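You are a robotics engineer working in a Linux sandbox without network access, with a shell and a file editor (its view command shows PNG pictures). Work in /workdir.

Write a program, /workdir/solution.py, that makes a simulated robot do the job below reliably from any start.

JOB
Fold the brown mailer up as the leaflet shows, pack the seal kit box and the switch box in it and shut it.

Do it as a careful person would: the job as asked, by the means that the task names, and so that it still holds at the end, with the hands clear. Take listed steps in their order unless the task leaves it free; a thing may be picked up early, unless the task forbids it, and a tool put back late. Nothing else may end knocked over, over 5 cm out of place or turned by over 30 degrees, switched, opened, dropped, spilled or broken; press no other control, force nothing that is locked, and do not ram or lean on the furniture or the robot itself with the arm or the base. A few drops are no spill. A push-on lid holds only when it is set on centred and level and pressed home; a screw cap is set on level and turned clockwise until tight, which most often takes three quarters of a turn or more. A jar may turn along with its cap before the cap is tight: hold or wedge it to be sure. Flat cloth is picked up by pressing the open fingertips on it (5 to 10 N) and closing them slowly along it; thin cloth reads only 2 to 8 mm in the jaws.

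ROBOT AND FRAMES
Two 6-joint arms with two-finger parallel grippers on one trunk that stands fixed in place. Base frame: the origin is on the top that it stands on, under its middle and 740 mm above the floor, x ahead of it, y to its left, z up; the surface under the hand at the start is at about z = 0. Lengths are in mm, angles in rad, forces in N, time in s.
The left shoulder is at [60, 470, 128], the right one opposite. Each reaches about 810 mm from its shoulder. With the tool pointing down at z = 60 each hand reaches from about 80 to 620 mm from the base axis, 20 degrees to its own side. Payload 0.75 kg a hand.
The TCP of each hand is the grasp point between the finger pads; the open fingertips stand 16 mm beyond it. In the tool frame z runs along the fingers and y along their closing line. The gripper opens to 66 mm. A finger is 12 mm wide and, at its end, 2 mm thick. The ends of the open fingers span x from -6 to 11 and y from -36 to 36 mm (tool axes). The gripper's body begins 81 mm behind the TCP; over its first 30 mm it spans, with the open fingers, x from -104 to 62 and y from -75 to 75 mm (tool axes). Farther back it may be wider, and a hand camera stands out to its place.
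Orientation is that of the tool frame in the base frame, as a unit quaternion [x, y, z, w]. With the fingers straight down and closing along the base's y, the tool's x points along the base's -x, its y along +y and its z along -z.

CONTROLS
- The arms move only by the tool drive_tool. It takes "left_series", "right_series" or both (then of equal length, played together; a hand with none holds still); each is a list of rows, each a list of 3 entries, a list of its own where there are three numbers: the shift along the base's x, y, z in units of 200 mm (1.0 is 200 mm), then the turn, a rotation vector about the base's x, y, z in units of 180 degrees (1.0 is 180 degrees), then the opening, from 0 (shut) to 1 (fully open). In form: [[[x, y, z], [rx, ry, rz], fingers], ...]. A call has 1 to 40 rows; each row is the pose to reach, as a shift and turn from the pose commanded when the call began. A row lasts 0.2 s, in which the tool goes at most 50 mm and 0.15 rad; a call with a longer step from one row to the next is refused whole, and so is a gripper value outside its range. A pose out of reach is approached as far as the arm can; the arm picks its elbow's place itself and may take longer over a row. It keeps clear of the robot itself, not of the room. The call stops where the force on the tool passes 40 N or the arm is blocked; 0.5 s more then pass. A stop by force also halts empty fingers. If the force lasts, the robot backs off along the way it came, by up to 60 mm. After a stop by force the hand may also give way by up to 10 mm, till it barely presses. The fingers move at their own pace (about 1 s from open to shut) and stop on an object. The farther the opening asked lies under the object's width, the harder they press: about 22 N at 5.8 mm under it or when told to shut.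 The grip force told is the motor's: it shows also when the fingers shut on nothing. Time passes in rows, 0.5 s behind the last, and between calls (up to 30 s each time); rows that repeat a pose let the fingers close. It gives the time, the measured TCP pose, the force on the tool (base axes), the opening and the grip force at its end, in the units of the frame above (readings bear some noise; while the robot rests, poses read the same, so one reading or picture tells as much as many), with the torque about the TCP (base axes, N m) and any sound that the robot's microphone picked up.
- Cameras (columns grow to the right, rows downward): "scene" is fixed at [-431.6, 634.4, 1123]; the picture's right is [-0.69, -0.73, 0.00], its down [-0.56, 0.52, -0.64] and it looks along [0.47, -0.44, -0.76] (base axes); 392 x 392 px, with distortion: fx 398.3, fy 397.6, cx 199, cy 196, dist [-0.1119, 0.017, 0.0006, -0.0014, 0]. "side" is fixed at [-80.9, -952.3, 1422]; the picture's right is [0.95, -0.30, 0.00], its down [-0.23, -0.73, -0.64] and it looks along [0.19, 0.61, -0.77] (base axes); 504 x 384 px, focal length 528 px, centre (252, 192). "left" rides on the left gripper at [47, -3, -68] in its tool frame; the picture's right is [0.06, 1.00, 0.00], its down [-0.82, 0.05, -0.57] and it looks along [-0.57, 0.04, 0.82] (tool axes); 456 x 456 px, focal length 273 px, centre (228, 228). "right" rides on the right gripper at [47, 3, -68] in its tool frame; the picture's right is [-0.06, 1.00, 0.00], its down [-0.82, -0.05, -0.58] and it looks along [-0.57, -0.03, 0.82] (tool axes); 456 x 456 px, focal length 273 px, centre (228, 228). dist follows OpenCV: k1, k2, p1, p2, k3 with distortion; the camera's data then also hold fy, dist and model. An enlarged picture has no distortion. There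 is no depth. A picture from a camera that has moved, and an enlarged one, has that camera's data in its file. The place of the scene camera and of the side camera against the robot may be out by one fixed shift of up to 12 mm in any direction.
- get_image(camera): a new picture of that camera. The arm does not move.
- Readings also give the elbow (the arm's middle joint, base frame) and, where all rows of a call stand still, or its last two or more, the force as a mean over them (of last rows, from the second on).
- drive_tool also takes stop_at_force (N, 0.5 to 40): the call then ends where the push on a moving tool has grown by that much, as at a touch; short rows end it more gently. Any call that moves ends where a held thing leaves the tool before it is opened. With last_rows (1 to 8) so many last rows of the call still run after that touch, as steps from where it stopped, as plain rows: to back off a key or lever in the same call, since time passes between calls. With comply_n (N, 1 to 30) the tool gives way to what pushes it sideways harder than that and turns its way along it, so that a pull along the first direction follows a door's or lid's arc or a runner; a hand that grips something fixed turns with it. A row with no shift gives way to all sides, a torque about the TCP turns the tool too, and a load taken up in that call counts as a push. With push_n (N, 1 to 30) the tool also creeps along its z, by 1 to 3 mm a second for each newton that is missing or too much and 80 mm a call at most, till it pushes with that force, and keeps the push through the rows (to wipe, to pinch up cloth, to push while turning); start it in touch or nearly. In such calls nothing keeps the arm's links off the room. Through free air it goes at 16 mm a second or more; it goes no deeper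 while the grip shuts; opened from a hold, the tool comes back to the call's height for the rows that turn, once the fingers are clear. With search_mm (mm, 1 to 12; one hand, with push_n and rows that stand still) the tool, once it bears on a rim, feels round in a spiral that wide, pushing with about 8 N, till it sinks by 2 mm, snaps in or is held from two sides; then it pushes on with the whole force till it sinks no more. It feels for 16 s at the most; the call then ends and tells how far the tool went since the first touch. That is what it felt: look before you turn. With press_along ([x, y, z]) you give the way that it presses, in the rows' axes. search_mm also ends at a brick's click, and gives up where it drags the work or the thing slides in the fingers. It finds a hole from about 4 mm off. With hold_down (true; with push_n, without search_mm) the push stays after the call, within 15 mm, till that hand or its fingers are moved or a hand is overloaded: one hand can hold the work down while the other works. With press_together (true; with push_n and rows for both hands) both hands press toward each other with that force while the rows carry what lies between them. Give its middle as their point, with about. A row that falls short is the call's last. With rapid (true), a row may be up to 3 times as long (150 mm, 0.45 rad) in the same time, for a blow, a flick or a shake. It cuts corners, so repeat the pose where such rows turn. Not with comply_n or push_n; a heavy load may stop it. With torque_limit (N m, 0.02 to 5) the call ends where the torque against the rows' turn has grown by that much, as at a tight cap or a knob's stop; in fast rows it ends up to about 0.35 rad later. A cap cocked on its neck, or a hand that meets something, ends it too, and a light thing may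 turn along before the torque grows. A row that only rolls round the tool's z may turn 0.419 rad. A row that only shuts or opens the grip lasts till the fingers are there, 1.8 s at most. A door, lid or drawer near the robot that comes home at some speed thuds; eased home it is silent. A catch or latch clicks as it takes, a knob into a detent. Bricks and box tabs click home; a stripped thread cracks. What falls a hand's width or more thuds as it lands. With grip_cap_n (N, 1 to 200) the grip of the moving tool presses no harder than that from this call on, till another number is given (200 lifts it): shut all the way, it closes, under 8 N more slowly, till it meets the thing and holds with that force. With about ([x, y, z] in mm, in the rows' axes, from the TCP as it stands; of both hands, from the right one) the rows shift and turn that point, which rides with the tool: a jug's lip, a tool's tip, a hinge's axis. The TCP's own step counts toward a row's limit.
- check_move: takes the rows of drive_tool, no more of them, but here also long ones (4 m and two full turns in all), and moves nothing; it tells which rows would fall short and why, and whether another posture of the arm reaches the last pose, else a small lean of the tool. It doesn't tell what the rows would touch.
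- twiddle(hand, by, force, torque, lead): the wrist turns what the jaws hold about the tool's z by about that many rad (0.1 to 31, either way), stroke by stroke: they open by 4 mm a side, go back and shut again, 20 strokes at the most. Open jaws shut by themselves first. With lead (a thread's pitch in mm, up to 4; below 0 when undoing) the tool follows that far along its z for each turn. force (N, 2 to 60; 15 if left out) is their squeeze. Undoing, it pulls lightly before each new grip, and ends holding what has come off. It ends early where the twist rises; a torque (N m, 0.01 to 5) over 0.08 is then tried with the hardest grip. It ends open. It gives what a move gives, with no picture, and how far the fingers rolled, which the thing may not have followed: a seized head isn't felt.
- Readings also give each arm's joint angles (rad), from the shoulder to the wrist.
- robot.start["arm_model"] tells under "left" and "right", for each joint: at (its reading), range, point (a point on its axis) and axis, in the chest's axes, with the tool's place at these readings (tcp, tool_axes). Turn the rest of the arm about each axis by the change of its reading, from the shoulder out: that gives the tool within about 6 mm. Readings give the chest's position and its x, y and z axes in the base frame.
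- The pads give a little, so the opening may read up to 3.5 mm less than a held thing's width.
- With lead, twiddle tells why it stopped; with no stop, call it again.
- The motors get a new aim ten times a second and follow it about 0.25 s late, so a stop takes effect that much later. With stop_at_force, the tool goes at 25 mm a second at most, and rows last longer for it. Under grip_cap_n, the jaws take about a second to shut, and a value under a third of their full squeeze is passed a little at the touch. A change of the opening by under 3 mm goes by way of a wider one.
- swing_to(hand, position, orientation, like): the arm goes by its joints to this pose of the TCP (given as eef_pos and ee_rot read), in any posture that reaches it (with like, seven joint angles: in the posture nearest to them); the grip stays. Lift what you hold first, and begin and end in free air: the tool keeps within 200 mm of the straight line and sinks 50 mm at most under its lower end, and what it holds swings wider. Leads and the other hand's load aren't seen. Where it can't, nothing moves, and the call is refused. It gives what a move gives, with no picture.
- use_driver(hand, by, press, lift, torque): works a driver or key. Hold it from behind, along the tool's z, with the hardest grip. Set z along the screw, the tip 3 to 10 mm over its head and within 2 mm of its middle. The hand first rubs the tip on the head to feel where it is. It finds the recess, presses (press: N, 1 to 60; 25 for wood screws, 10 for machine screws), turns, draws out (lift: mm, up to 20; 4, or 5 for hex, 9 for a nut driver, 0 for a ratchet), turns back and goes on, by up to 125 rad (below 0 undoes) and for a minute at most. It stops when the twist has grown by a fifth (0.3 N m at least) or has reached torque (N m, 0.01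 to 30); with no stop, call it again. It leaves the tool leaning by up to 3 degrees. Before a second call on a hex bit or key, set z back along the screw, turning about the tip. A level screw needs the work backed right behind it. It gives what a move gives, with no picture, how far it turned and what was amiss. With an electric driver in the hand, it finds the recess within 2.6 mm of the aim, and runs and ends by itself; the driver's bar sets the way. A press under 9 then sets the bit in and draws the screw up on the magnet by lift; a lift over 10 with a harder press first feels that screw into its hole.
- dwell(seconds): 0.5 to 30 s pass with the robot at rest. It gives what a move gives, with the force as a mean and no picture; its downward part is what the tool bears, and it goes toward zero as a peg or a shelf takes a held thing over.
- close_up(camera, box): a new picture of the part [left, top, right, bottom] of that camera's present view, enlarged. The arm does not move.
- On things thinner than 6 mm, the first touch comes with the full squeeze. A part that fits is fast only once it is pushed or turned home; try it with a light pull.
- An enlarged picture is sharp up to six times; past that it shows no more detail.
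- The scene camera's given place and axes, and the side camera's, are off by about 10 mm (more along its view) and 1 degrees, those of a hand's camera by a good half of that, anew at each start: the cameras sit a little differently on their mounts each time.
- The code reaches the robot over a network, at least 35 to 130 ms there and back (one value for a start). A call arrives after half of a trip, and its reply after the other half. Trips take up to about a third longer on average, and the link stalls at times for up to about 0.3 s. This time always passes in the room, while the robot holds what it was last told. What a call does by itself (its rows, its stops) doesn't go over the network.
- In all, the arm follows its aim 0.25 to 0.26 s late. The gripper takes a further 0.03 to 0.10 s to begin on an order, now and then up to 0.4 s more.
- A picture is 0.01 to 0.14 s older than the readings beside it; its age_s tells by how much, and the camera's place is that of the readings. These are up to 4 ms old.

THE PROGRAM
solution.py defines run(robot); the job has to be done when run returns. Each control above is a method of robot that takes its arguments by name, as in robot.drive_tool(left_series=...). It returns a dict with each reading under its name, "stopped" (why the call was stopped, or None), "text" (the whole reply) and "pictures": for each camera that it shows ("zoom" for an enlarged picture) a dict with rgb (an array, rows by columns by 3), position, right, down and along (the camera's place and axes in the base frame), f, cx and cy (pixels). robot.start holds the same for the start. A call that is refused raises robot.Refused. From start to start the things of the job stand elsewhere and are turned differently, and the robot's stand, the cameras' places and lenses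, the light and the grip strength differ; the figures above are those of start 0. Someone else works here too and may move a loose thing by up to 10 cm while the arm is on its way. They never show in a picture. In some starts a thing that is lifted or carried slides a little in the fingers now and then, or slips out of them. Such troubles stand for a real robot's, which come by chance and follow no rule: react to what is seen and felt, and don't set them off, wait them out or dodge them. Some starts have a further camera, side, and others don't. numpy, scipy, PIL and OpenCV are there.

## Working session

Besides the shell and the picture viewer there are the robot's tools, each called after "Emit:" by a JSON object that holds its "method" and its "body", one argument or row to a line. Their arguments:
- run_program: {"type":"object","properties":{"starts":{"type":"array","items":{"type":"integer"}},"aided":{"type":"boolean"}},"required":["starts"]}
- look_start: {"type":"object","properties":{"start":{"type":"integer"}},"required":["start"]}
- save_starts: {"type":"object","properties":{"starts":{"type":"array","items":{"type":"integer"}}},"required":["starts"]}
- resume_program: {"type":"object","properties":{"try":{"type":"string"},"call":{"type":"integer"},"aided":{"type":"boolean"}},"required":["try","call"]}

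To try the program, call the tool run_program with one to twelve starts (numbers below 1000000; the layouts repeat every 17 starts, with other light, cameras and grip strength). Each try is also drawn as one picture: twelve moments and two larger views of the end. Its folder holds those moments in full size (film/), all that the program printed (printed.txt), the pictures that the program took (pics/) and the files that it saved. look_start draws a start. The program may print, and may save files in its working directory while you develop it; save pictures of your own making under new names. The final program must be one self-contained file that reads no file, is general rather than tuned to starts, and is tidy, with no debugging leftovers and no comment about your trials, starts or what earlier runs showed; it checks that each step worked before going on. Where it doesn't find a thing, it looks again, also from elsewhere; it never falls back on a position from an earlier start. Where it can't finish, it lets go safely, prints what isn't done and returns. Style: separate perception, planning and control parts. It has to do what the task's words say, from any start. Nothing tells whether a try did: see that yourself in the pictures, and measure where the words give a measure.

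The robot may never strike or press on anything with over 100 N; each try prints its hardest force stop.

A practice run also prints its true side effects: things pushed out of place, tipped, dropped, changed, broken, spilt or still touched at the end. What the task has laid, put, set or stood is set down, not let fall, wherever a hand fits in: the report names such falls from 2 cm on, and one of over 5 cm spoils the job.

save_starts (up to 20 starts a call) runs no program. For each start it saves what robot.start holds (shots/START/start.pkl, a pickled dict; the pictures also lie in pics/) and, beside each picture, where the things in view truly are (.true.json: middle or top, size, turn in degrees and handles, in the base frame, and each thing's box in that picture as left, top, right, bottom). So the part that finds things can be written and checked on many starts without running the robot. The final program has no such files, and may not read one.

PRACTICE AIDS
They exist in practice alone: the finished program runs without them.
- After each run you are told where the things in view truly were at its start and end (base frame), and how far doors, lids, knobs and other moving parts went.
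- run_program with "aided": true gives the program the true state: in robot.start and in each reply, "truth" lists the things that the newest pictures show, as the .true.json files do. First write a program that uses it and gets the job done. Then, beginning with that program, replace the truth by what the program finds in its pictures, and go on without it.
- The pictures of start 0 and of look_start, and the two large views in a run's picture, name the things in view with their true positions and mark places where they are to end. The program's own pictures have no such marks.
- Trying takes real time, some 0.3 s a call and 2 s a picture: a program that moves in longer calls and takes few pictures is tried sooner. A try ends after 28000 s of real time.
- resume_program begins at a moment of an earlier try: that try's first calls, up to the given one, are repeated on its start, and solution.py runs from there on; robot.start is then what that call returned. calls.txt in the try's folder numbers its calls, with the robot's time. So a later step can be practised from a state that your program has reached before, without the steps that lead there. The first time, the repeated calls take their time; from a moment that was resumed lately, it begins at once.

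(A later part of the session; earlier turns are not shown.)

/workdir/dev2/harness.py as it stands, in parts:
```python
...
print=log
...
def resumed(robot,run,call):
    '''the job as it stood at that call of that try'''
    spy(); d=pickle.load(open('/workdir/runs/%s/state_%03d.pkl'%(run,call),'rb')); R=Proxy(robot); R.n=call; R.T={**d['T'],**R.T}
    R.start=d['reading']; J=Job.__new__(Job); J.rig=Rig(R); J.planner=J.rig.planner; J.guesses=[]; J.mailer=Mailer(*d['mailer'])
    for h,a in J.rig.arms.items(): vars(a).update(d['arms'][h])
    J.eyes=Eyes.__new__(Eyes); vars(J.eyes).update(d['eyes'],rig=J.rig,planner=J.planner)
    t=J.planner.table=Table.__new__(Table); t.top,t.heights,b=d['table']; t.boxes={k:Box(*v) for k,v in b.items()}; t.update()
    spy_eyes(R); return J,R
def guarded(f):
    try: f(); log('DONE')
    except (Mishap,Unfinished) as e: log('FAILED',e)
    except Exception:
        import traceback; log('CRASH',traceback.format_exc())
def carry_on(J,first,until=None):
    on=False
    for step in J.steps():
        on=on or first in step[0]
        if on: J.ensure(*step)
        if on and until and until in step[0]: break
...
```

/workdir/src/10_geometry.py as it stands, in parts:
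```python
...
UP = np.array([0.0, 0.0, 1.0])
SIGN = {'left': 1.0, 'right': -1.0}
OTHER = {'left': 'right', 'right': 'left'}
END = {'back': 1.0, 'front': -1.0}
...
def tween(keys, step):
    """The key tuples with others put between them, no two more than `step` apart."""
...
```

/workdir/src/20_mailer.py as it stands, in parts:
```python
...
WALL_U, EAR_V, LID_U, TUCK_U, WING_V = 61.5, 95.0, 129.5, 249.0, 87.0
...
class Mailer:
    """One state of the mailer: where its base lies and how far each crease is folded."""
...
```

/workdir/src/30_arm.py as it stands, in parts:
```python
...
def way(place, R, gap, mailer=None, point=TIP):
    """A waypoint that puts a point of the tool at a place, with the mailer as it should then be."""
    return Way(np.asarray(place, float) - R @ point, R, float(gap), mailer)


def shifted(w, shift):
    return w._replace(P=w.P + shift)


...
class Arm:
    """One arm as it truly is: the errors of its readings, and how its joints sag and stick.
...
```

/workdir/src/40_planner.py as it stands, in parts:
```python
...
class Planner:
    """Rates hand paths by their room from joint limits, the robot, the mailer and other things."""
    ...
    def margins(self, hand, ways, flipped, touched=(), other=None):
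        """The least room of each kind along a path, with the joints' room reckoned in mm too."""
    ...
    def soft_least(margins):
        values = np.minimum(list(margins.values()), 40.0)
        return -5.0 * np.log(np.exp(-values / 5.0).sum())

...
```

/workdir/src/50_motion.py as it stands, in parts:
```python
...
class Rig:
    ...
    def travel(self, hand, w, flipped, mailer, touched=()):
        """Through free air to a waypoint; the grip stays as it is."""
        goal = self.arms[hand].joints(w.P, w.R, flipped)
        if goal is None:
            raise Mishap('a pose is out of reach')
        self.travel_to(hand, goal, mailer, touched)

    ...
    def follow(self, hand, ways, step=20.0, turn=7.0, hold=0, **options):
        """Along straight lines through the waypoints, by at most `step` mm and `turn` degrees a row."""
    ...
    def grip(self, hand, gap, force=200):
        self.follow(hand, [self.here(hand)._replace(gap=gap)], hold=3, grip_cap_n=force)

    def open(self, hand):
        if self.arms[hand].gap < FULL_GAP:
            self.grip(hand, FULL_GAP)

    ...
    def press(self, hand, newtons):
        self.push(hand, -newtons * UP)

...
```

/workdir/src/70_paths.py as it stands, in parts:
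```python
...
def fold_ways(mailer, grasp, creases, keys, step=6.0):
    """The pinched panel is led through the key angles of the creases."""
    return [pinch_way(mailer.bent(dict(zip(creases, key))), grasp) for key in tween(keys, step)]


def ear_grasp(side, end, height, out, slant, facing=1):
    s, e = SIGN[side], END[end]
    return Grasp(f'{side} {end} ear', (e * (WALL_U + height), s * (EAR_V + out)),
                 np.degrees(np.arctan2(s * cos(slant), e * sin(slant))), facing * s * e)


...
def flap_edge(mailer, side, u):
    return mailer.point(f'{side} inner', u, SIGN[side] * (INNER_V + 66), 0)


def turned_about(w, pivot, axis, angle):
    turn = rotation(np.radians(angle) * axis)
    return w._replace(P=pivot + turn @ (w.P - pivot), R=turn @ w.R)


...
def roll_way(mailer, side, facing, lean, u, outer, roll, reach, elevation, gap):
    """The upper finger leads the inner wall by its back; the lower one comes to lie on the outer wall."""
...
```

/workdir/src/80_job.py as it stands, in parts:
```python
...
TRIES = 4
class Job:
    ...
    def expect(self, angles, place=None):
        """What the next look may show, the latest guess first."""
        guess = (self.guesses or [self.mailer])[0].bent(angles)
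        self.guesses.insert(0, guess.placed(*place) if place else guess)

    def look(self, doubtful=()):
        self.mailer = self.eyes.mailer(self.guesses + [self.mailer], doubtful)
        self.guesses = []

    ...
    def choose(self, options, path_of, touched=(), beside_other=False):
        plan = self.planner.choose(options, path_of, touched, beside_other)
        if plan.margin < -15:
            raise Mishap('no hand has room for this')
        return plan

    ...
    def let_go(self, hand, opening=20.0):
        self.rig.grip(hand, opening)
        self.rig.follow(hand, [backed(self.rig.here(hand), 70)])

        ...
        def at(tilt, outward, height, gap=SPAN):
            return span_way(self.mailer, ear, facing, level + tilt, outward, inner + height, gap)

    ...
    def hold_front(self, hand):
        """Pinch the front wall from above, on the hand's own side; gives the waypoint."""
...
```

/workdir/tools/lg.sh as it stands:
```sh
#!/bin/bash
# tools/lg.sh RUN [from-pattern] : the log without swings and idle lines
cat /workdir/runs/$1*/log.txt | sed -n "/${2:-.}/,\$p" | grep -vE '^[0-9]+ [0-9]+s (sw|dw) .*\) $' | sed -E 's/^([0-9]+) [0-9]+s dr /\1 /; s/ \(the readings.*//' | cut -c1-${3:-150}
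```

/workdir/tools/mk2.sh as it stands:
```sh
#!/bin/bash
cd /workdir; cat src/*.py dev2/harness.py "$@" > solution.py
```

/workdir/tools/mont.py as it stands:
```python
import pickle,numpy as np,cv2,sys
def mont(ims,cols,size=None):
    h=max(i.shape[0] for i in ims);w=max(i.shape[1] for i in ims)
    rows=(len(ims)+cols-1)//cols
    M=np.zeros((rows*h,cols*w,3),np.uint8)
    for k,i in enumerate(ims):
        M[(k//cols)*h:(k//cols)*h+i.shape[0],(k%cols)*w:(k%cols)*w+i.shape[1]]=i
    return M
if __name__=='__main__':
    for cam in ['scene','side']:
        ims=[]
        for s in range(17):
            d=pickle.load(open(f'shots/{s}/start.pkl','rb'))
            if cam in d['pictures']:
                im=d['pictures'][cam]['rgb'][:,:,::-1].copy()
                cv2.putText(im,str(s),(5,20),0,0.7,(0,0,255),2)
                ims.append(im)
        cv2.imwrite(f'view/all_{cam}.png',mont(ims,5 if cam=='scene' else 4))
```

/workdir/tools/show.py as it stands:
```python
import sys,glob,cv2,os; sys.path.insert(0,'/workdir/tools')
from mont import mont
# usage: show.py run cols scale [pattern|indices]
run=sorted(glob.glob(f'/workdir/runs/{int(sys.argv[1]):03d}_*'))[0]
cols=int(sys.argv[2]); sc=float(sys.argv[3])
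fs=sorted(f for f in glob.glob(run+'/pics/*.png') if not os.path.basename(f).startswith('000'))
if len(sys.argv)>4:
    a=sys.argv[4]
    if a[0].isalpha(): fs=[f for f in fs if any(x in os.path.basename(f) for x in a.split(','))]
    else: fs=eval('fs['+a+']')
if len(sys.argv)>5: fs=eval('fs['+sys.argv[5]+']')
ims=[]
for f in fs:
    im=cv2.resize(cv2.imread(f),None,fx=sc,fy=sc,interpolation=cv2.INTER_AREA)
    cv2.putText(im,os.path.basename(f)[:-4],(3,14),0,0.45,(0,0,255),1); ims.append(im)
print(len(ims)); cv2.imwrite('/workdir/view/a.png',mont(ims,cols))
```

```bash
cd /workdir && tools/lg.sh 038 'rolling' 260; ls runs/038*/pics | tail -20
```

```text
#### rolling the left wall at call 383
  plan ('left', 1, -8, -18) flip 5 {'joints': 9} 0.2s
  plan ('right', -90.0)  22 {} 0.0s
384 r e4/1 F[ 1 0 -1] g0.0/23 M(277,-8,-1) 
386 r e2/0 F[-1 -1 12] g0.0/22 M(277,-8,-1) 
387 r e2/0 F[-1 -1 20] g0.0/22 M(277,-8,-1) 
388 l e2/0 F[-2 2 -3] g0.0/19 M(277,-8,-1) 
392 l e1/0 F[-2 3 2] g0.0/19 M(277,-8,-1) 
393 l e38/8 F[-2 4 1] g5.9/0 M(277,-11,-1) lo=51 lt=2 ro=8 rt=2 ri=2 tilt12 z28
394 l e1/0 F[-2 5 0] g65.6/0 M(277,-10,-1) lbe=90 lfe=90 lo=90 rt=0 tilt10 z19
397 l e6/1 F[-5 20 10] g65.0/0 M(278,-10,-1) fr=68 lbe=151 lfe=154 lo=108 lt=24 tilt8 z15
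398 l e4/1 F[-1 8 3] g65.9/0 M(279,-9,-1) ba=60 fr=61 lbe=148 lfe=150 lo=111 lt=34 li=7 ro=-0
399 l e8/1 F[0 2 4] g46.8/2 M(279,-9,-1) ba=57 fr=58 lbe=150 lt=87 li=8
402 l e19/3 F[ 0 -6 9] g36.6/5 M(279,-9,-1) ba=55 lbe=162 lfe=163 lt=111 li=3
403 l e28/4 F[-1 -6 16] g26.5/6 M(279,-9,-1) fr=60 lbe=170 lfe=171 lo=110 lt=124 li=-0
404 l e31/4 F[-2 0 22] g16.5/18 M(279,-9,-1) fr=62 lo=101 lt=147 li=-11
407 l e32/5 F[ 0 -3 24] g17.2/8 M(279,-9,-1) lt=142 li=-6
408 l e32/5 F[-1 0 28] g16.9/14 M(279,-9,-1) 
409 l e32/5 F[-1 1 29] g16.1/28 M(279,-9,-1) lt=149 li=-13
412 l e8/1 F[-1 0 2] g26.6/1 M(279,-9,-1) fr=66 lbe=164 lfe=167 lo=85 li=6
413 l e1/0 F[-1 0 -2] g26.1/0 M(279,-9,-1) lbe=161 lfe=164 lo=76 lt=153
414 r e1/0 F[ 0 0 -2] g0.0/22 M(278,-11,-1) 
415 l e5/0 F[ 0 0 -2] g65.7/0 M(278,-11,-1) 
421 r e6/1 F[ 1 0 -2] g65.8/0 M(278,-11,-1) 
  look M(282,-6,-1) ba=56 fr=65 lbe=134 lfe=132 lo=75 lt=78 li=84 rbe=76 rfe=80 ro=3 ri=-4 | d(3.9,5.0,0.6) lbe=134/162 lfe=132/164 lt=78/153 li=84/6 ri=-4/0 share 0.82 8.8s
FAILED rolling the left wall
450_zoom.json
450_zoom.png
451_zoom.json
451_zoom.png
455_zoom.json
455_zoom.png
456_zoom.json
456_zoom.png
460_zoom.json
460_zoom.png
461_zoom.json
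461_zoom.png
470_left.json
470_left.png
475_right.json
475_right.png
476_zoom.json
476_zoom.png
477_zoom.json
477_zoom.png
```

View /workdir/view/a.png

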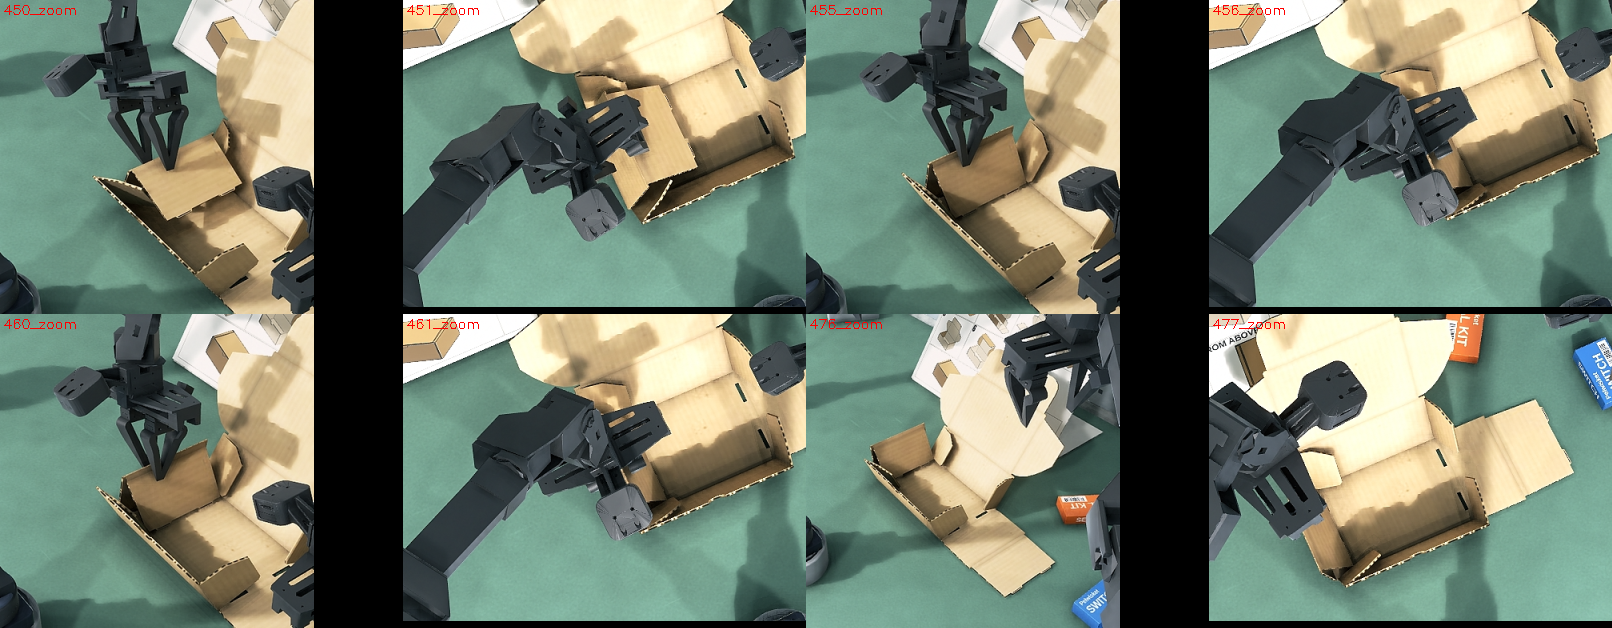

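```bash
cd /workdir && python tools/show.py 38 2 1.6 zoom '-12:-6'
```

```text
6
```

View /workdir/view/a.png

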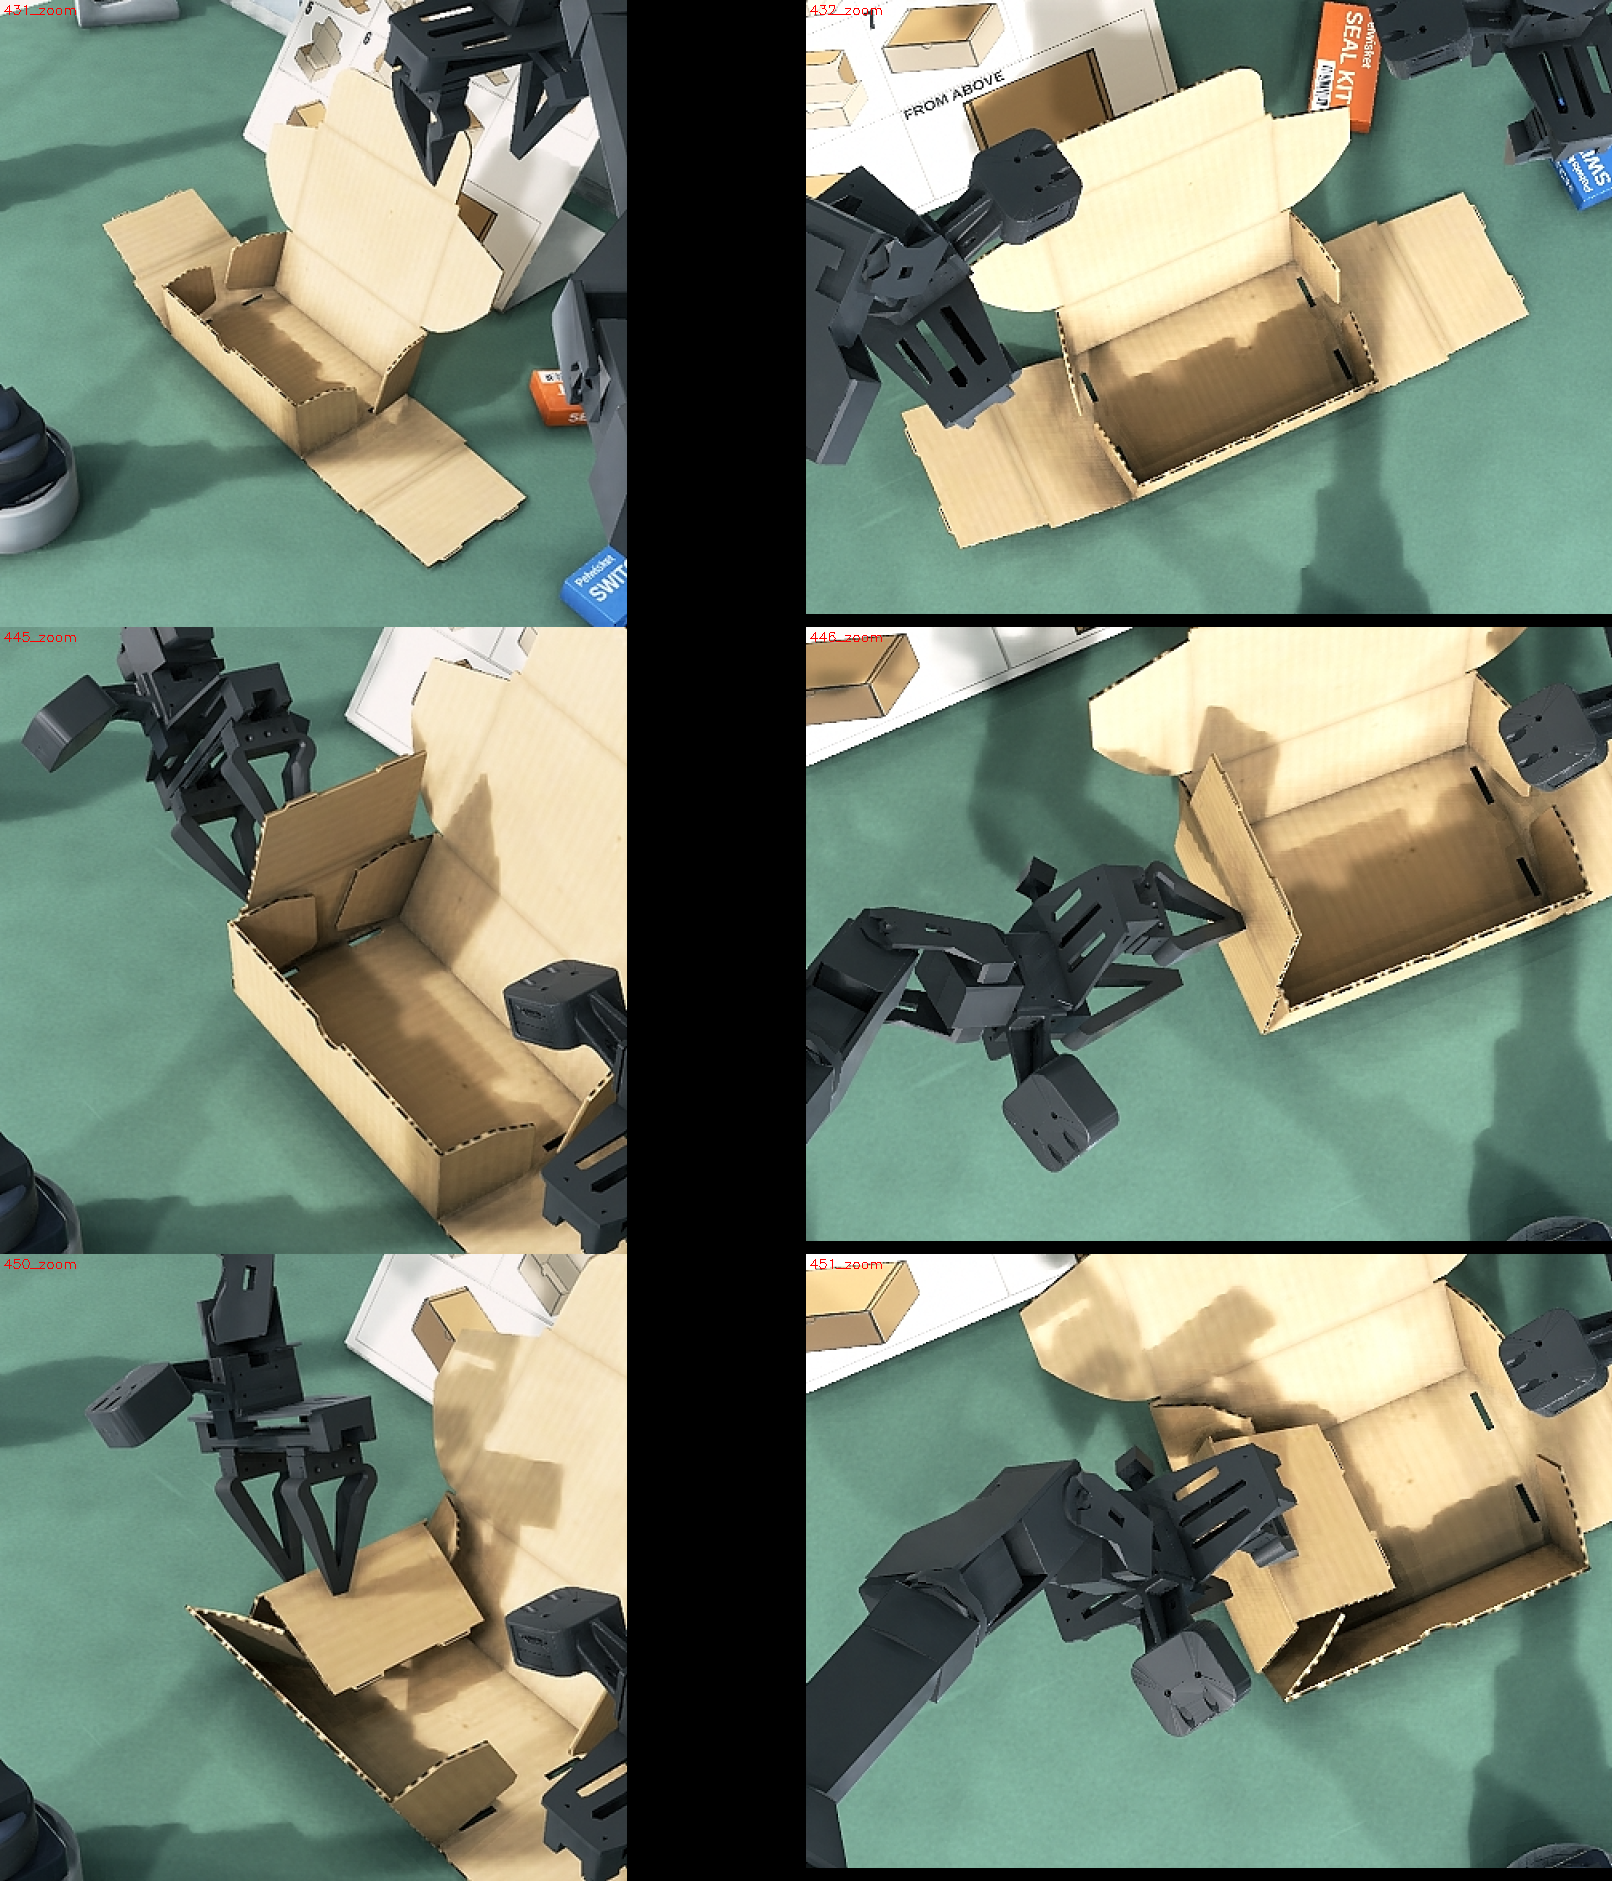

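```bash
cd /workdir && ls tools runs | tr '\n' ' '; cat tools/ld.py; tools/lg.sh 035_start4 'raising the back' 200 | head -60
```

```text
runs: 002_start4 003_start4 004_start4 005_start11 005_start4 005_start8 006_start11 006_start4 007_start4 008_start11 009_start11 010_start11 010_start4 011_start11 012_start11 013_start8 014_start8 015_start8 016_start8 017_start8 018_start4 019_start4 020_start4 021_start4 022_start15 023_start4 024_start4 025_start4 025_start8 026_start4 027_start11 027_start4 027_start8 028_start11 028_start4 028_start8 029_start11 029_start4 029_start8 030_start0 030_start1 030_start3 030_start4 030_start5 030_start8 031_start4 032_start0 032_start1 032_start3 032_start4 032_start5 032_start8 033_start0 033_start5 034_start5 035_start1 035_start4 035_start8 036_start4 037_start4 038_start4  tools: dry.py dry2.py kfit.py layouts.py ld.py lg.sh lib.py mk.sh mk2.sh mont.py opt.py pl.py pnp.py show.py summ.py t1.py t10.py t11.py t12.py t13.py t14.py t15.py t16.py t17.py t2.py t3.py t4.py t5.py t6.py t7.py t8.py t9.py vz.py import sys,glob,pickle,time
exec(open('/workdir/tools/vz.py').read())
def unpack(vs):
    out=[]
    for d in vs:
        rgb=cv2.imdecode(d['png'],1); v=View(dict(rgb=rgb,f=d['f'],cx=d['c'][0],cy=d['c'][1]),d['position'],d['axes']); v.rgb=rgb; out.append(v)
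    return out
PAL=np.array([(0,0,0),(0,140,0),(60,120,170),(0,100,255),(255,80,0),(220,220,220)],np.uint8)
def sheet_of(ims,cols,size=None):
    ims=[cv2.resize(i,size) if size else i for i in ims]; h=max(i.shape[0] for i in ims); w=max(i.shape[1] for i in ims)
    out=np.zeros((h*((len(ims)-1)//cols+1),w*cols,3),np.uint8)
    for k,i in enumerate(ims): out[h*(k//cols):h*(k//cols)+i.shape[0],w*(k%cols):w*(k%cols)+i.shape[1]]=i
    cv2.imwrite('/workdir/view/a.png',out)
#### raising the back wall at call 146
  plan ('left', 40, 1) flip -0 {'shoulder': 2, 'left wing': 6, 'table': 11} 0.2s
#### lifting the left back ear at call 146
  plan ('left', -1)  26 {} 0.0s
148 l e1/0 F[0 0 2] g63.2/0 M(162,155,4) 
149 l e1/0 F[ 0 -1 2] g63.2/0 M(162,155,4) 
150 l e2/0 F[-1 0 18] g62.9/0 M(162,155,4) 
151 l e0/0 F[ 0 0 -4] g63.0/0 M(162,155,4) 
152 l e3/0 F[-1 2 0] g63.0/0 M(162,155,4) 
153 l e2/0 F[-4 2 17] g62.1/0 M(162,155,4) 
154 l e1/0 F[ 0 1 -3] g63.0/0 M(162,155,4) 
155 l e0/0 F[0 0 2] g63.0/0 M(162,155,4) 
156 l e1/0 F[-3 3 0] g63.0/0 M(162,152,4) 
157 l e1/0 F[-3 2 10] g63.2/0 M(162,152,4) 
158 l e0/0 F[-3 4 12] g62.6/5 M(162,152,4) 
159 l e1/1 F[-1 6 13] g60.9/3 M(162,152,4) lbe=31
160 l e1/0 F[ 0 0 -2] g65.8/0 M(162,152,4) lbe=9
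161 l e1/0 F[ 0 0 -2] g65.8/0 M(162,152,4) 
162 l e1/0 F[ 0 -1 2] g62.9/0 M(162,152,4) 
163 l e1/0 F[-2 4 0] g63.0/0 M(162,149,4) 
164 l e1/0 F[ 1 1 21] g63.0/1 M(162,149,4) 
165 l e1/0 F[ 0 0 17] g60.9/6 M(162,149,4) 
166 l e3/1 F[-4 9 12] g53.4/4 M(162,145,4) lbe=54
167 l e1/0 F[ 0 0 -3] g65.9/0 M(162,143,3) lbe=24
168 l e1/0 F[ 0 1 -4] g65.9/0 M(162,143,3) 
169 l e1/0 F[ 2 -4 1] g65.9/0 M(162,143,3) 
  look M(164,147,4) lbe=26 li=-3 ri=-2 | d(1.8,3.1,0.7)  share 0.88 0.7s
  plan ('left', 40, 1) flip 1 {'shoulder': 4, 'left wing': 6, 'table': 11} 0.3s
182 l e1/0 F[2 1 2] g65.9/0 M(162,143,3) 
183 l e2/1 F[ 1 1 10] g1.8/28 M(162,138,3) lbe=44
184 l e1/1 F[ 4 -1 -1] g2.1/28 M(163,139,4) ba=51 lbe=17
185 l e2/1 F[-3 3 1] g2.1/28 M(280,-2,-3) ba=59 fr=4 lfe=2 tilt7 z15
186 l e5/7 F[ 1 -1 5] g2.1/28 M(281,-7,-1) ba=138 fr=2 lbe=-11
187 l e4/2 F[2 1 5] g2.5/28 M(282,-7,-1) ba=141 rbe=-7 tilt2 z3
188 272s dw M(281,-6,-0) rbe=-13 tilt1 z4
189 l e1/0 F[-4 2 1] g2.0/28 M(278,-1,-5) ba=90 lbe=8 tilt5 z14
190 l e2/0 F[ 0 0 -1] g19.8/0 M(278,1,-5) ba=83 lbe=4 lo=0
191 l e1/0 F[ 3 -3 -2] g19.8/0 M(277,1,-4) 
192 l e2/1 F[-1 -1 0] g66.2/0 M(277,1,-4) 
193 283s sw l e1/0 F[ 0 0 -1] g66.2/0 M(277,1,-4) rbe=-1
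  look M(281,6,-4) ba=83 lbe=3 lfe=2 ri=-2 | d(4.1,4.8,0.8)  share 0.85 2.0s
#### raising the front wall at call 202
  plan ('left', 40, 1) flip -6 {'left wing': -2, 'shoulder': 3, 'wrist': 4, 'joints': 5, 'table': 11} 0.3s
#### lifting the left front ear at call 202
  plan ('left', -1)  26 {} 0.0s
204 l e1/1 F[0 0 2] g62.9/0 M(277,1,-4) 
205 l e1/0 F[ 0 -1 2] g62.9/0 M(277,1,-4) 
206 l e2/0 F[-1 -1 15] g63.0/0 M(277,1,-4) 
207 l e1/0 F[-1 0 -2] g62.7/0 M(277,1,-4) 
208 l e3/0 F[-1 2 3] g62.7/0 M(277,1,-4) 
209 l e3/0 F[-1 6 14] g62.2/0 M(277,1,-4) 
210 l e1/0 F[ 0 0 -3] g63.1/0 M(277,1,-4) 
211 l e1/0 F[0 0 2] g63.1/0 M(277,1,-4) 
212 l e1/0 F[-1 4 0] g63.1/0 M(278,-2,-4) 
213 l e1/0 F[-2 4 10] g63.1/0 M(278,-2,-4) 
214 l e1/0 F[-2 4 10] g61.8/5 M(278,-2,-4) 
215 l e1/1 F[-1 8 12] g60.3/4 M(278,-2,-4) lfe=31
216 l e2/0 F[ 0 0 -4] g66.1/0 M(278,-3,-4) lfe=9
217 l e2/1 F[ 0 1 -2] g66.1/0 M(278,-3,-4) 
218 l e0/0 F[ 0 -1 3] g63.0/0 M(278,-3,-4) 
```

```bash
cd /workdir && cat tools/vz.py | head -20; cat > tools/t18.py <<'E'
import glob
exec(''.join(open(f).read() for f in sorted(glob.glob('/workdir/src/*.py'))))
pl=Planner({h:Arm(h) for h in SIGN})
for end in END:
  for last in [(148,-16),(158,-26),(166,-34),(170,-45)]:
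    res=[]
    for slant,facing,hand,hh,out in product((25,32,40,50),(1,-1),['left'],(34,),(38,24)):
        m=Mailer(288+8*END[end],0,4*END[end],{'back':85} if end=='front' else {})
        g=ear_grasp(hand,end,hh,out,slant,facing); cr=(end,f'{hand} {end} ear')
        ways=fold_ways(m,g,cr,[(68,11),(90,0),(130,last[1]*.45),last],12)
        for fl in (0,1):
            W=pl.margins(hand,ways,fl,[cr[1],f'right {end} ear','left wing','right wing'])
            res.append((pl.soft_least(W),slant,facing,out,fl,{k:int(v) for k,v in W.items() if v<15}))
    res.sort(key=lambda t:-t[0]); print(end,last)
    for r in res[:3]: print('   %.0f'%r[0],r[1:])
E
python tools/t18.py; grep -n "press\|tilt" runs/03[1-4]*/log.txt | head -0; tools/lg.sh 034 'raising the back' 200 | sed -n '24,50p'
```

```text
import glob,pickle,sys,time,json
exec(''.join(open(f).read() for f in sorted(glob.glob('/workdir/src/[1-7]*.py'))))
sys.path.insert(0,'/workdir/tools'); from mont import mont
np.set_printoptions(precision=2,suppress=True,linewidth=200)
SHORT={n:''.join(w[0] for w in n.split()) if ' ' in n else n[:2] for n in CREASES}
def brief(m,ref=None,tol=1.5): return 'M(%.1f,%.1f,%.1f) '%(m.x,m.y,m.yaw)+' '.join('%s=%.0f'%(SHORT[n],m[n]) for n in CREASES if (abs(m[n])>2 if ref is None else abs(m[n]-ref[n])>tol))
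def diff(m,t,tol=2.5): return 'd(%.1f,%.1f,%.1f) '%(m.x-t.x,m.y-t.y,wrapped(m.yaw-t.yaw))+' '.join('%s=%.0f/%.0f'%(SHORT[n],m[n],t[n]) for n in CREASES if abs(m[n]-t[n])>tol)
def nominal(p):
    U,_,V=np.linalg.svd(np.column_stack([p['right'],p['down'],p['along']])); return np.array(p['position'],float),U@V
COL=np.array([[0,0,0],[40,120,40],[110,170,220],[0,100,255],[255,80,0],[255,255,255]],np.uint8)
def overlay(v,rgb,m,reach=3,sc=1.0,kinds=False):
    im=COL[v.kinds] if kinds else np.ascontiguousarray(rgb[:,:,::-1]); im=cv2.resize(im,None,fx=sc,fy=sc,interpolation=cv2.INTER_CUBIC)
    if m is None: return im
    M=v.match(m,reach); fr=panel_frames(m); px=v.project(placed_points(fr,EDGE_PANEL,EDGE_POINT))*sc-.5
    for idx,col in ((M.rims,(0,0,255)),(M.samples,(255,0,255)),(M.found,(255,0,0))):
        for p in px[idx]: cv2.circle(im,tuple((p*8).astype(int)),8,col,-1,cv2.LINE_AA,3)
    return im
back (148, -16)
   5 (32, 1, 38, 1, {'table': 5})
   4 (40, 1, 38, 1, {'table': 11, 'left wing': 6})
   1 (32, 1, 24, 1, {'table': 2, 'left wing': 8})
back (158, -26)
   13 (32, 1, 38, 1, {})
   7 (25, 1, 38, 1, {'table': 7})
   6 (25, 1, 24, 1, {'table': 6})
back (166, -34)
   13 (32, 1, 38, 1, {})
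   7 (25, 1, 38, 1, {'table': 8})
   7 (25, 1, 24, 1, {'table': 7})
back (170, -45)
   0 (32, 1, 24, 1, {'left wing': 8, 'wrist': 1})
   -1 (40, 1, 38, 1, {'left wing': 6, 'wrist': 0})
   -1 (32, 1, 38, 1, {'wrist': 0})
front (148, -16)
   5 (40, -1, 38, 0, {'table': 6, 'shoulder': 14})
   4 (40, -1, 38, 1, {'table': 6, 'shoulder': 14, 'joints': 11})
   3 (40, -1, 24, 0, {'table': 5, 'left back ear': 10})
front (158, -26)
   4 (25, 1, 38, 1, {'table': 7, 'shoulder': 12, 'left wing': 11})
   3 (40, -1, 38, 0, {'table': 8, 'shoulder': 14, 'left back ear': 6})
   3 (40, -1, 38, 1, {'table': 8, 'shoulder': 14, 'left back ear': 6, 'joints': 11})
front (166, -34)
   4 (25, 1, 38, 1, {'table': 8, 'shoulder': 12, 'left wing': 8})
   -0 (32, 1, 38, 1, {'shoulder': 12, 'left wing': 0})
   -2 (40, 1, 38, 1, {'left wing': -1})
front (170, -45)
   -2 (25, 1, 38, 1, {'table': 8, 'shoulder': 12, 'left wing': 0})
   -2 (25, 1, 24, 1, {'table': 8, 'shoulder': 14, 'left wing': 0})
   -2 (32, 1, 38, 1, {'shoulder': 12, 'left wing': -2})
190 l e1/0 F[ 0 1 -2] g66.2/0 M(123,175,-11) lbe=26
191 l e1/0 F[ 0 0 -4] g66.2/0 M(123,175,-11) 
192 l e0/1 F[ 2 -2 1] g66.2/0 M(123,175,-11) 
  look M(128,174,-11) lbe=25 | d(5.4,-1.0,-0.4)  share 0.86 0.5s
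  plan ('left', 32, 1) flip -0 {'things': 1, 'table': 10, 'shoulder': 10} 0.2s
202 l e1/0 F[ 2 -1 2] g66.2/0 M(123,175,-11) 
203 l e2/1 F[ 3 2 10] g2.1/33 M(121,170,-11) lbe=44
204 l e1/1 F[2 0 4] g1.6/33 M(122,172,-11) ba=52 lbe=18
205 l e1/1 F[-4 2 1] g2.0/33 M(275,2,-2) ba=48 fr=4 lbe=20 tilt6 z12
206 l e5/1 F[ 3 -1 1] g2.0/33 M(277,-1,-1) ba=139 lbe=-14 tilt2 z4
  plan ('right', 25)  6 {'lid': 6} 0.0s
207 r e4/1 F[0 0 0] g0.0/25 M(277,-1,-1)  tilt3 z5
208 263s sw r e2/0 F[-5 -5 -2] g0.0/26 M(276,-1,-1) rbe=-8 tilt3 z5
209 r e2/0 F[ 3 5 -1] g0.0/26 M(276,-1,-1)  tilt3 z4
210 l e3/0 F[ 2 -2 -2] g18.0/0 M(267,0,-3) ba=128 fr=1 lbe=-4 rbe=-0
211 r e3/1 F[2 1 6] g0.0/26 M(266,0,-3) ba=136 lbe=-8 rbe=-2
212 r e6/1 F[2 3 8] g0.0/26 M(266,0,-3) ba=139 lbe=-10 rbe=-6
213 r e7/2 F[ 4 3 13] g0.0/26 M(266,0,-3) ba=142 lbe=-15 rbe=-12
214 r e7/2 F[ 4 4 17] g0.0/25 M(266,0,-3) ba=145 lbe=-21 rbe=-20
215 r e7/2 F[ 3 4 20] g0.0/25 M(266,0,-3) ba=148 lbe=-28 rbe=-26
216 292s dw M(266,-0,-3) lbe=-32 rbe=-31
217 r e10/1 F[-2 -2 -2] g0.0/26 M(253,3,-4) ba=109 lbe=-4 rbe=-14
218 l e5/1 F[ 1 -1 0] g2.3/11 M(261,6,-8) ba=139 fr=2 lbe=-11 tilt3 z4
219 r e2/0 F[-6 -5 -1] g0.0/26 M(261,6,-8)  tilt3 z4
220 302s sw r e4/1 F[-1 1 -3] g0.0/26 M(261,6,-8)  tilt3 z5
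221 303s sw r e1/0 F[3 1 3] g0.0/26 M(261,6,-8)  tilt3 z5
222 l e1/0 F[-4 2 2] g2.3/11 M(264,12,-11) ba=91 lbe=10 lo=2 tilt2 z5
```

```bash
cd /workdir && ls runs/038_start4 | head -30; grep -nE '^ *39[2-5]\b' runs/038_start4/calls.txt | cut -c1-400; grep -E '^39[2-5] ' runs/038_start4/log.txt; cat runs/038_start4/printed.txt | head
```

```text
calls.txt
film
film.png
log.txt
look_358.pkl
look_383.pkl
look_426.pkl
pics
printed.txt
solution.py
state_358.pkl
state_383.pkl
392:392 708.8 s drive_tool
393:393 714.0 s drive_tool
394:394 717.3 s drive_tool
395:395 717.4 s close_up
392 709s dr l e1/0 F[-2 3 2] g0.0/19 M(277,-8,-1) 
393 714s dr l e38/8 F[-2 4 1] g5.9/0 M(277,-11,-1) lo=51 lt=2 ro=8 rt=2 ri=2 tilt12 z28
394 717s dr l e1/0 F[-2 5 0] g65.6/0 M(277,-10,-1) lbe=90 lfe=90 lo=90 rt=0 tilt10 z19
```

```bash
cd /workdir && cat > dev2/x5.py <<'E'
ROLL_UP = [(5, 2, 60, 42, 0), (14, 6, 58, 39, 0), (28, 12, 56, 34, 0), (46, 22, 56, 30, 0), (62, 36, 56, 31, 0)]
ROLL_OVER = [ROLL_UP[-1], (74, 55, 56, 37, 30), (80, 72, 52, 45, 66), (84, 90, 42, 53, 66), (87, 108, 42, 58, 58), (90, 125, 42, 62, 46)]
ROLL_DOWN = [ROLL_OVER[-1], (90, 150, 45, 73, 35), (90, 165, 47, 79, 24), (90, 180, 48, 82, 13)]
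def roll_wall(self, side):
    rig, inner, holder = self.rig, f'{side} inner', OTHER[side]
    mailer = self.mailer
    outward = mailer.axes[:, 1] * SIGN[side]
    def path(hand, facing, lean, u, keys=ROLL_UP + ROLL_OVER[1:] + ROLL_DOWN[1:], step=70):
        return [roll_way(mailer, side, facing, lean, u, *key) for key in tween(keys, step)]
    touched = [f'{side} {part}' for part in ('inner', 'top', 'outer', 'back ear', 'front ear')]
    plan = self.choose(product([side], (1, -1), (-4, -8), (-26, -18)), path, touched)
    ways, edge = path(*plan.option, ROLL_UP, 5), flap_edge(mailer, side, plan.option[3])
    under = way((*edge[:2], 4.5), ways[0].R, 0)
    rig.grip(side, 0)
    rig.travel(side, shifted(under, 30 * outward + 50 * UP), plan.flipped, mailer)
    rig.follow(side, [shifted(under, 22 * outward + 8 * UP), shifted(under, 14 * outward)])
    hold = self.hold_front(holder)
    rig.follow(holder, [turned_about(hold, mailer.at(WALL_U, 0, 0), mailer.axes[:, 1], 10)], step=5)
    rig.follow(side, [shifted(under, -5 * outward), shifted(under, 14 * UP - 6 * outward)], step=6)
    rig.follow(holder, [hold], step=5)
    rig.press(holder, 12)
    rig.follow(holder, [hold])
    rig.follow(side, ways[2:], step=10)
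    rig.follow(holder, [turned_about(hold, mailer.at(-WALL_U, 0, 1.5), mailer.axes[:, 1], 91 - mailer['front'])], step=5)
    snap = lambda: self.eyes.snap(self.mailer, 150, (0, 100 * SIGN[side], 50))
    for k in range(len(ROLL_OVER) - 1):
        rig.follow(side, path(*plan.option, ROLL_OVER[k:k + 2], 5))
        if k in (1, 2, 4): snap()
    self.expect({f'{side} outer': 90, f'{side} top': 90, inner: 90, 'back': 88, 'front': 88,
                 f'{side} back ear': 90, f'{side} front ear': 90})
    for k in range(len(ROLL_DOWN) - 1):
        rig.follow(side, path(*plan.option, ROLL_DOWN[k:k + 2], 5))
    snap()
    for force in (6, 14, 200):
        rig.grip(side, 0, force)
    snap()
    self.let_go(side, 26)
    rig.press(holder, 0)
    self.let_go(holder)
Job.roll_wall = roll_wall
def run(robot):
    global V,TRIES; TRIES=1
    J,R=resumed(robot,'035_start4',352)
    def f():
        J.look(); carry_on(J,'rolling the left','rolling the left')
    guarded(f)
E
tools/mk2.sh dev2/x5.py
```

```text
(no output)
```

Emit:
{"method": "resume_program", "body": {
  "try": "035_start4",
  "call": 352,
  "aided": true
}}

```text
start 4: the program ran to its end; ended at 716 s after 55 calls; force stops 0; side effects: none; picture: runs/039_start4/film.png
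truly, at the start (base frame, mm): brown mailer middle [162.0, 155.0, 2.0], turned -86.0 degrees; seal kit box middle [463.0, -213.0, 10.0], turned 146.0 degrees; brown mailer inside top [166.0, 155.0, 3.0], turned -86.0 degrees; switch box middle [209.0, -170.0, 11.0], turned -57.0 degrees; brown mailer lid middle [351.0, 169.0, 2.0], turned to -0.0 degrees (shut 90.0, open 0.0); brown mailer tuck flap middle [441.0, 176.0, 2.0], turned to -0.0 degrees (shut 90.0, open 0.0); brown mailer right lid wing middle [360.0, 57.0, 2.0], turned to 0.0 degrees (shut 90.0, open 0.0); mailer leaflet middle [592.0, 127.0, 133.0], turned -91.0 degrees; brown mailer left lid wing middle [343.0, 281.0, 2.0], turned to 0.0 degrees (shut 90.0, open 0.0); brown mailer back wall middle [257.0, 162.0, 2.0], turned to -0.0 degrees (shut 90.0, open 0.0); brown mailer right back ear middle [265.0, 40.0, 2.0], turned to 0.0 degrees (shut 90.0, open 0.0); brown mailer left back ear middle [247.0, 284.0, 2.0], turned to 0.0 degrees (shut 90.0, open 0.0); brown mailer right inner wall middle [177.0, -51.0, 2.0], turned to 0.0 degrees (shut 90.0, open 0.0); brown mailer right wall top middle [175.0, -15.0, 2.0], turned to 0.0 degrees (shut 90.0, open 0.0); brown mailer right outer wall middle [172.0, 23.0, 2.0], turned to 0.0 degrees (shut 90.0, open 0.0); brown mailer left outer wall middle [152.0, 287.0, 2.0], turned to 0.0 degrees (shut 90.0, open 0.0)
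truly, at the end (base frame, mm): brown mailer middle [279.0, -7.0, 2.0], turned -91.0 degrees; seal kit box middle [463.0, -213.0, 10.0], turned 146.0 degrees; brown mailer inside top [283.0, -7.0, 3.0], turned -91.0 degrees; switch box middle [319.0, -346.0, 11.0], turned 0.0 degrees; brown mailer tuck flap middle [392.0, -8.0, 214.0], turned to -0.0 degrees (shut 90.0, open 0.0); brown mailer left lid wing middle [372.0, 104.0, 126.0], turned to 0.1 degrees (shut 90.0, open 0.0); brown mailer left inner wall middle [280.0, 111.0, 84.0], turned to 53.2 degrees (shut 90.0, open 0.0); brown mailer right lid wing middle [370.0, -120.0, 126.0], turned to 0.3 degrees (shut 90.0, open 0.0); brown mailer lid middle [371.0, -8.0, 126.0], turned to -0.0 degrees (shut 90.0, open 0.0); brown mailer left wall top middle [280.0, 135.0, 57.0], turned to 33.2 degrees (shut 90.0, open 0.0); brown mailer left front ear middle [243.0, 90.0, 36.0], turned to 85.6 degrees (shut 90.0, open 0.0); brown mailer left back ear middle [323.0, 93.0, 40.0], turned to 77.7 degrees (shut 90.0, open 0.0); brown mailer left outer wall middle [280.0, 113.0, 28.0], turned to 50.2 degrees (shut 90.0, open 0.0); brown mailer right front ear middle [241.0, -106.0, 36.0], turned to 82.0 degrees (shut 90.0, open 0.0); brown mailer front wall middle [215.0, -7.0, 35.0], turned to 85.1 degrees (shut 90.0, open 0.0); brown mailer right back ear middle [321.0, -109.0, 40.0], turned to 77.3 degrees (shut 90.0, open 0.0)
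truly, parts that move: brown mailer lid turns from 90 (shut) to 0 (open) degrees: -0 at the start, -0 to -0 on the way, -0 at the end; brown mailer tuck flap turns from 90 (shut) to 0 (open) degrees: -0 at the start, -0 to -0 on the way, -0 at the end; brown mailer right lid wing turns from 90 (shut) to 0 (open) degrees: 0 at the start, 0 to 0.3 on the way, 0.3 at the end; brown mailer left lid wing turns from 90 (shut) to 0 (open) degrees: 0 at the start, 0 to 0.1 on the way, 0.1 at the end; brown mailer back wall turns from 90 (shut) to 0 (open) degrees: -0 at the start, -0 to 77.7 on the way, 76.4 at the end; brown mailer right back ear turns from 90 (shut) to 0 (open) degrees: 0 at the start, 0 to 77.3 on the way, 77.3 at the end; brown mailer left back ear turns from 90 (shut) to 0 (open) degrees: 0 at the start, 0 to 96.3 on the way, 77.7 at the end; brown mailer right inner wall turns from 90 (shut) to 0 (open) degrees: 0 at the start, 0 to 0.1 on the way, 0.1 at the end
```

```bash
cd /workdir && tools/lg.sh 039 'rolling' 200; python tools/show.py 39 4 1 zoom '2:12'
```

```text
#### rolling the left wall at call 358
  plan ('left', 1, -8, -18) flip 4 {'joints': 9, 'shoulder': 10} 0.3s
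359 l e6/1 F[ 1 -2 1] g0.4/20 M(280,-6,-0) 
363 l e1/0 F[-2 1 1] g0.4/20 M(280,-6,-0) 
  plan ('right', 15, 1)  25 {} 0.0s
365 r e1/0 F[1 1 2] g23.7/0 M(280,-6,-0) 
366 r e1/0 F[-1 0 8] g2.1/28 M(280,-6,-0) 
367 r e1/0 F[-2 -3 -1] g2.1/28 M(281,-5,0)  tilt10 z13
368 l e3/1 F[ 1 6 -4] g0.4/20 M(281,-6,0) lo=3 lt=3 li=3 tilt10 z13
369 r e3/0 F[1 3 1] g2.1/28 M(279,-6,0) fr=81 lo=7 tilt2 z3
370 r e2/0 F[-1 0 14] g2.1/28 M(278,-8,-1) 
371 l e32/1 F[-3 4 0] g0.4/20 M(278,-8,-1) lo=56 lt=9 li=8
372 l e1/0 F[-2 5 0] g0.4/20 M(278,-8,-1) lbe=83 lfe=85 lo=71
373 r e2/1 F[-3 -5 7] g2.1/28 M(278,-8,-1) fr=91 lfe=89
374 l e2/0 F[-3 4 2] g30.3/0 M(278,-8,-1) lbe=91 lo=90 lt=11 li=9
375 l e4/0 F[-2 4 3] g66.1/1 M(278,-8,-1) lbe=93 lt=36 li=13
378 l e3/1 F[-2 3 2] g66.1/1 M(278,-8,-1) lbe=90 lo=86 lt=67
381 l e6/1 F[-3 3 3] g58.3/1 M(278,-8,-1) lbe=96 lo=90 lt=60 li=38
382 l e3/0 F[-4 8 5] g44.0/6 M(279,-7,-1) lbe=94 lt=47 li=78
385 l e10/1 F[-5 10 10] g33.4/23 M(279,-7,-1) lbe=92 lt=40 li=102
386 l e0/0 F[ 0 -1 0] g36.8/5 M(279,-7,-1) lbe=89 lt=38 MISHAP stopped in row 1 (left hand): the held thing left the tool; the commanded pose is now the measured one NOTE ['stopped in row 1 (left hand
rolling the left wall: stopped in row 1 (left hand): the held thing left the tool; the commanded pose is now the measured one
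387 l e1/0 F[ 0 -2 -1] g53.1/1 M(279,-7,-0) lt=44 li=88
388 l e10/1 F[-1 0 -3] g52.7/0 M(279,-7,-1) lbe=78 lfe=88 lo=51 lt=33 li=53
389 l e10/1 F[ 0 0 -3] g52.7/0 M(279,-7,-1) 
390 r e12/2 F[ 0 0 -2] g18.0/0 M(280,-7,-1) fr=85 lfe=86
391 r e10/1 F[ 0 0 -3] g18.0/0 M(279,-7,-0) 
392 r e11/1 F[ 0 0 -3] g18.0/0 M(279,-7,-0) 
393 l e14/1 F[-1 0 -3] g65.6/0 M(279,-7,-0) 
402 r e17/2 F[ 0 0 -1] g65.3/0 M(279,-7,-0) 
  look M(284,-2,-0) ba=77 tu=4 fr=86 lbe=88 lfe=89 lo=51 lt=24 li=112 rw=3 rbe=76 rfe=82 ro=2 ri=-3 | d(4.5,5.3,0.4) tu=4/-0 lbe=88/78 lt=24/33 li=112/53 share 0.74 1.2s
FAILED rolling the left wall
9
```

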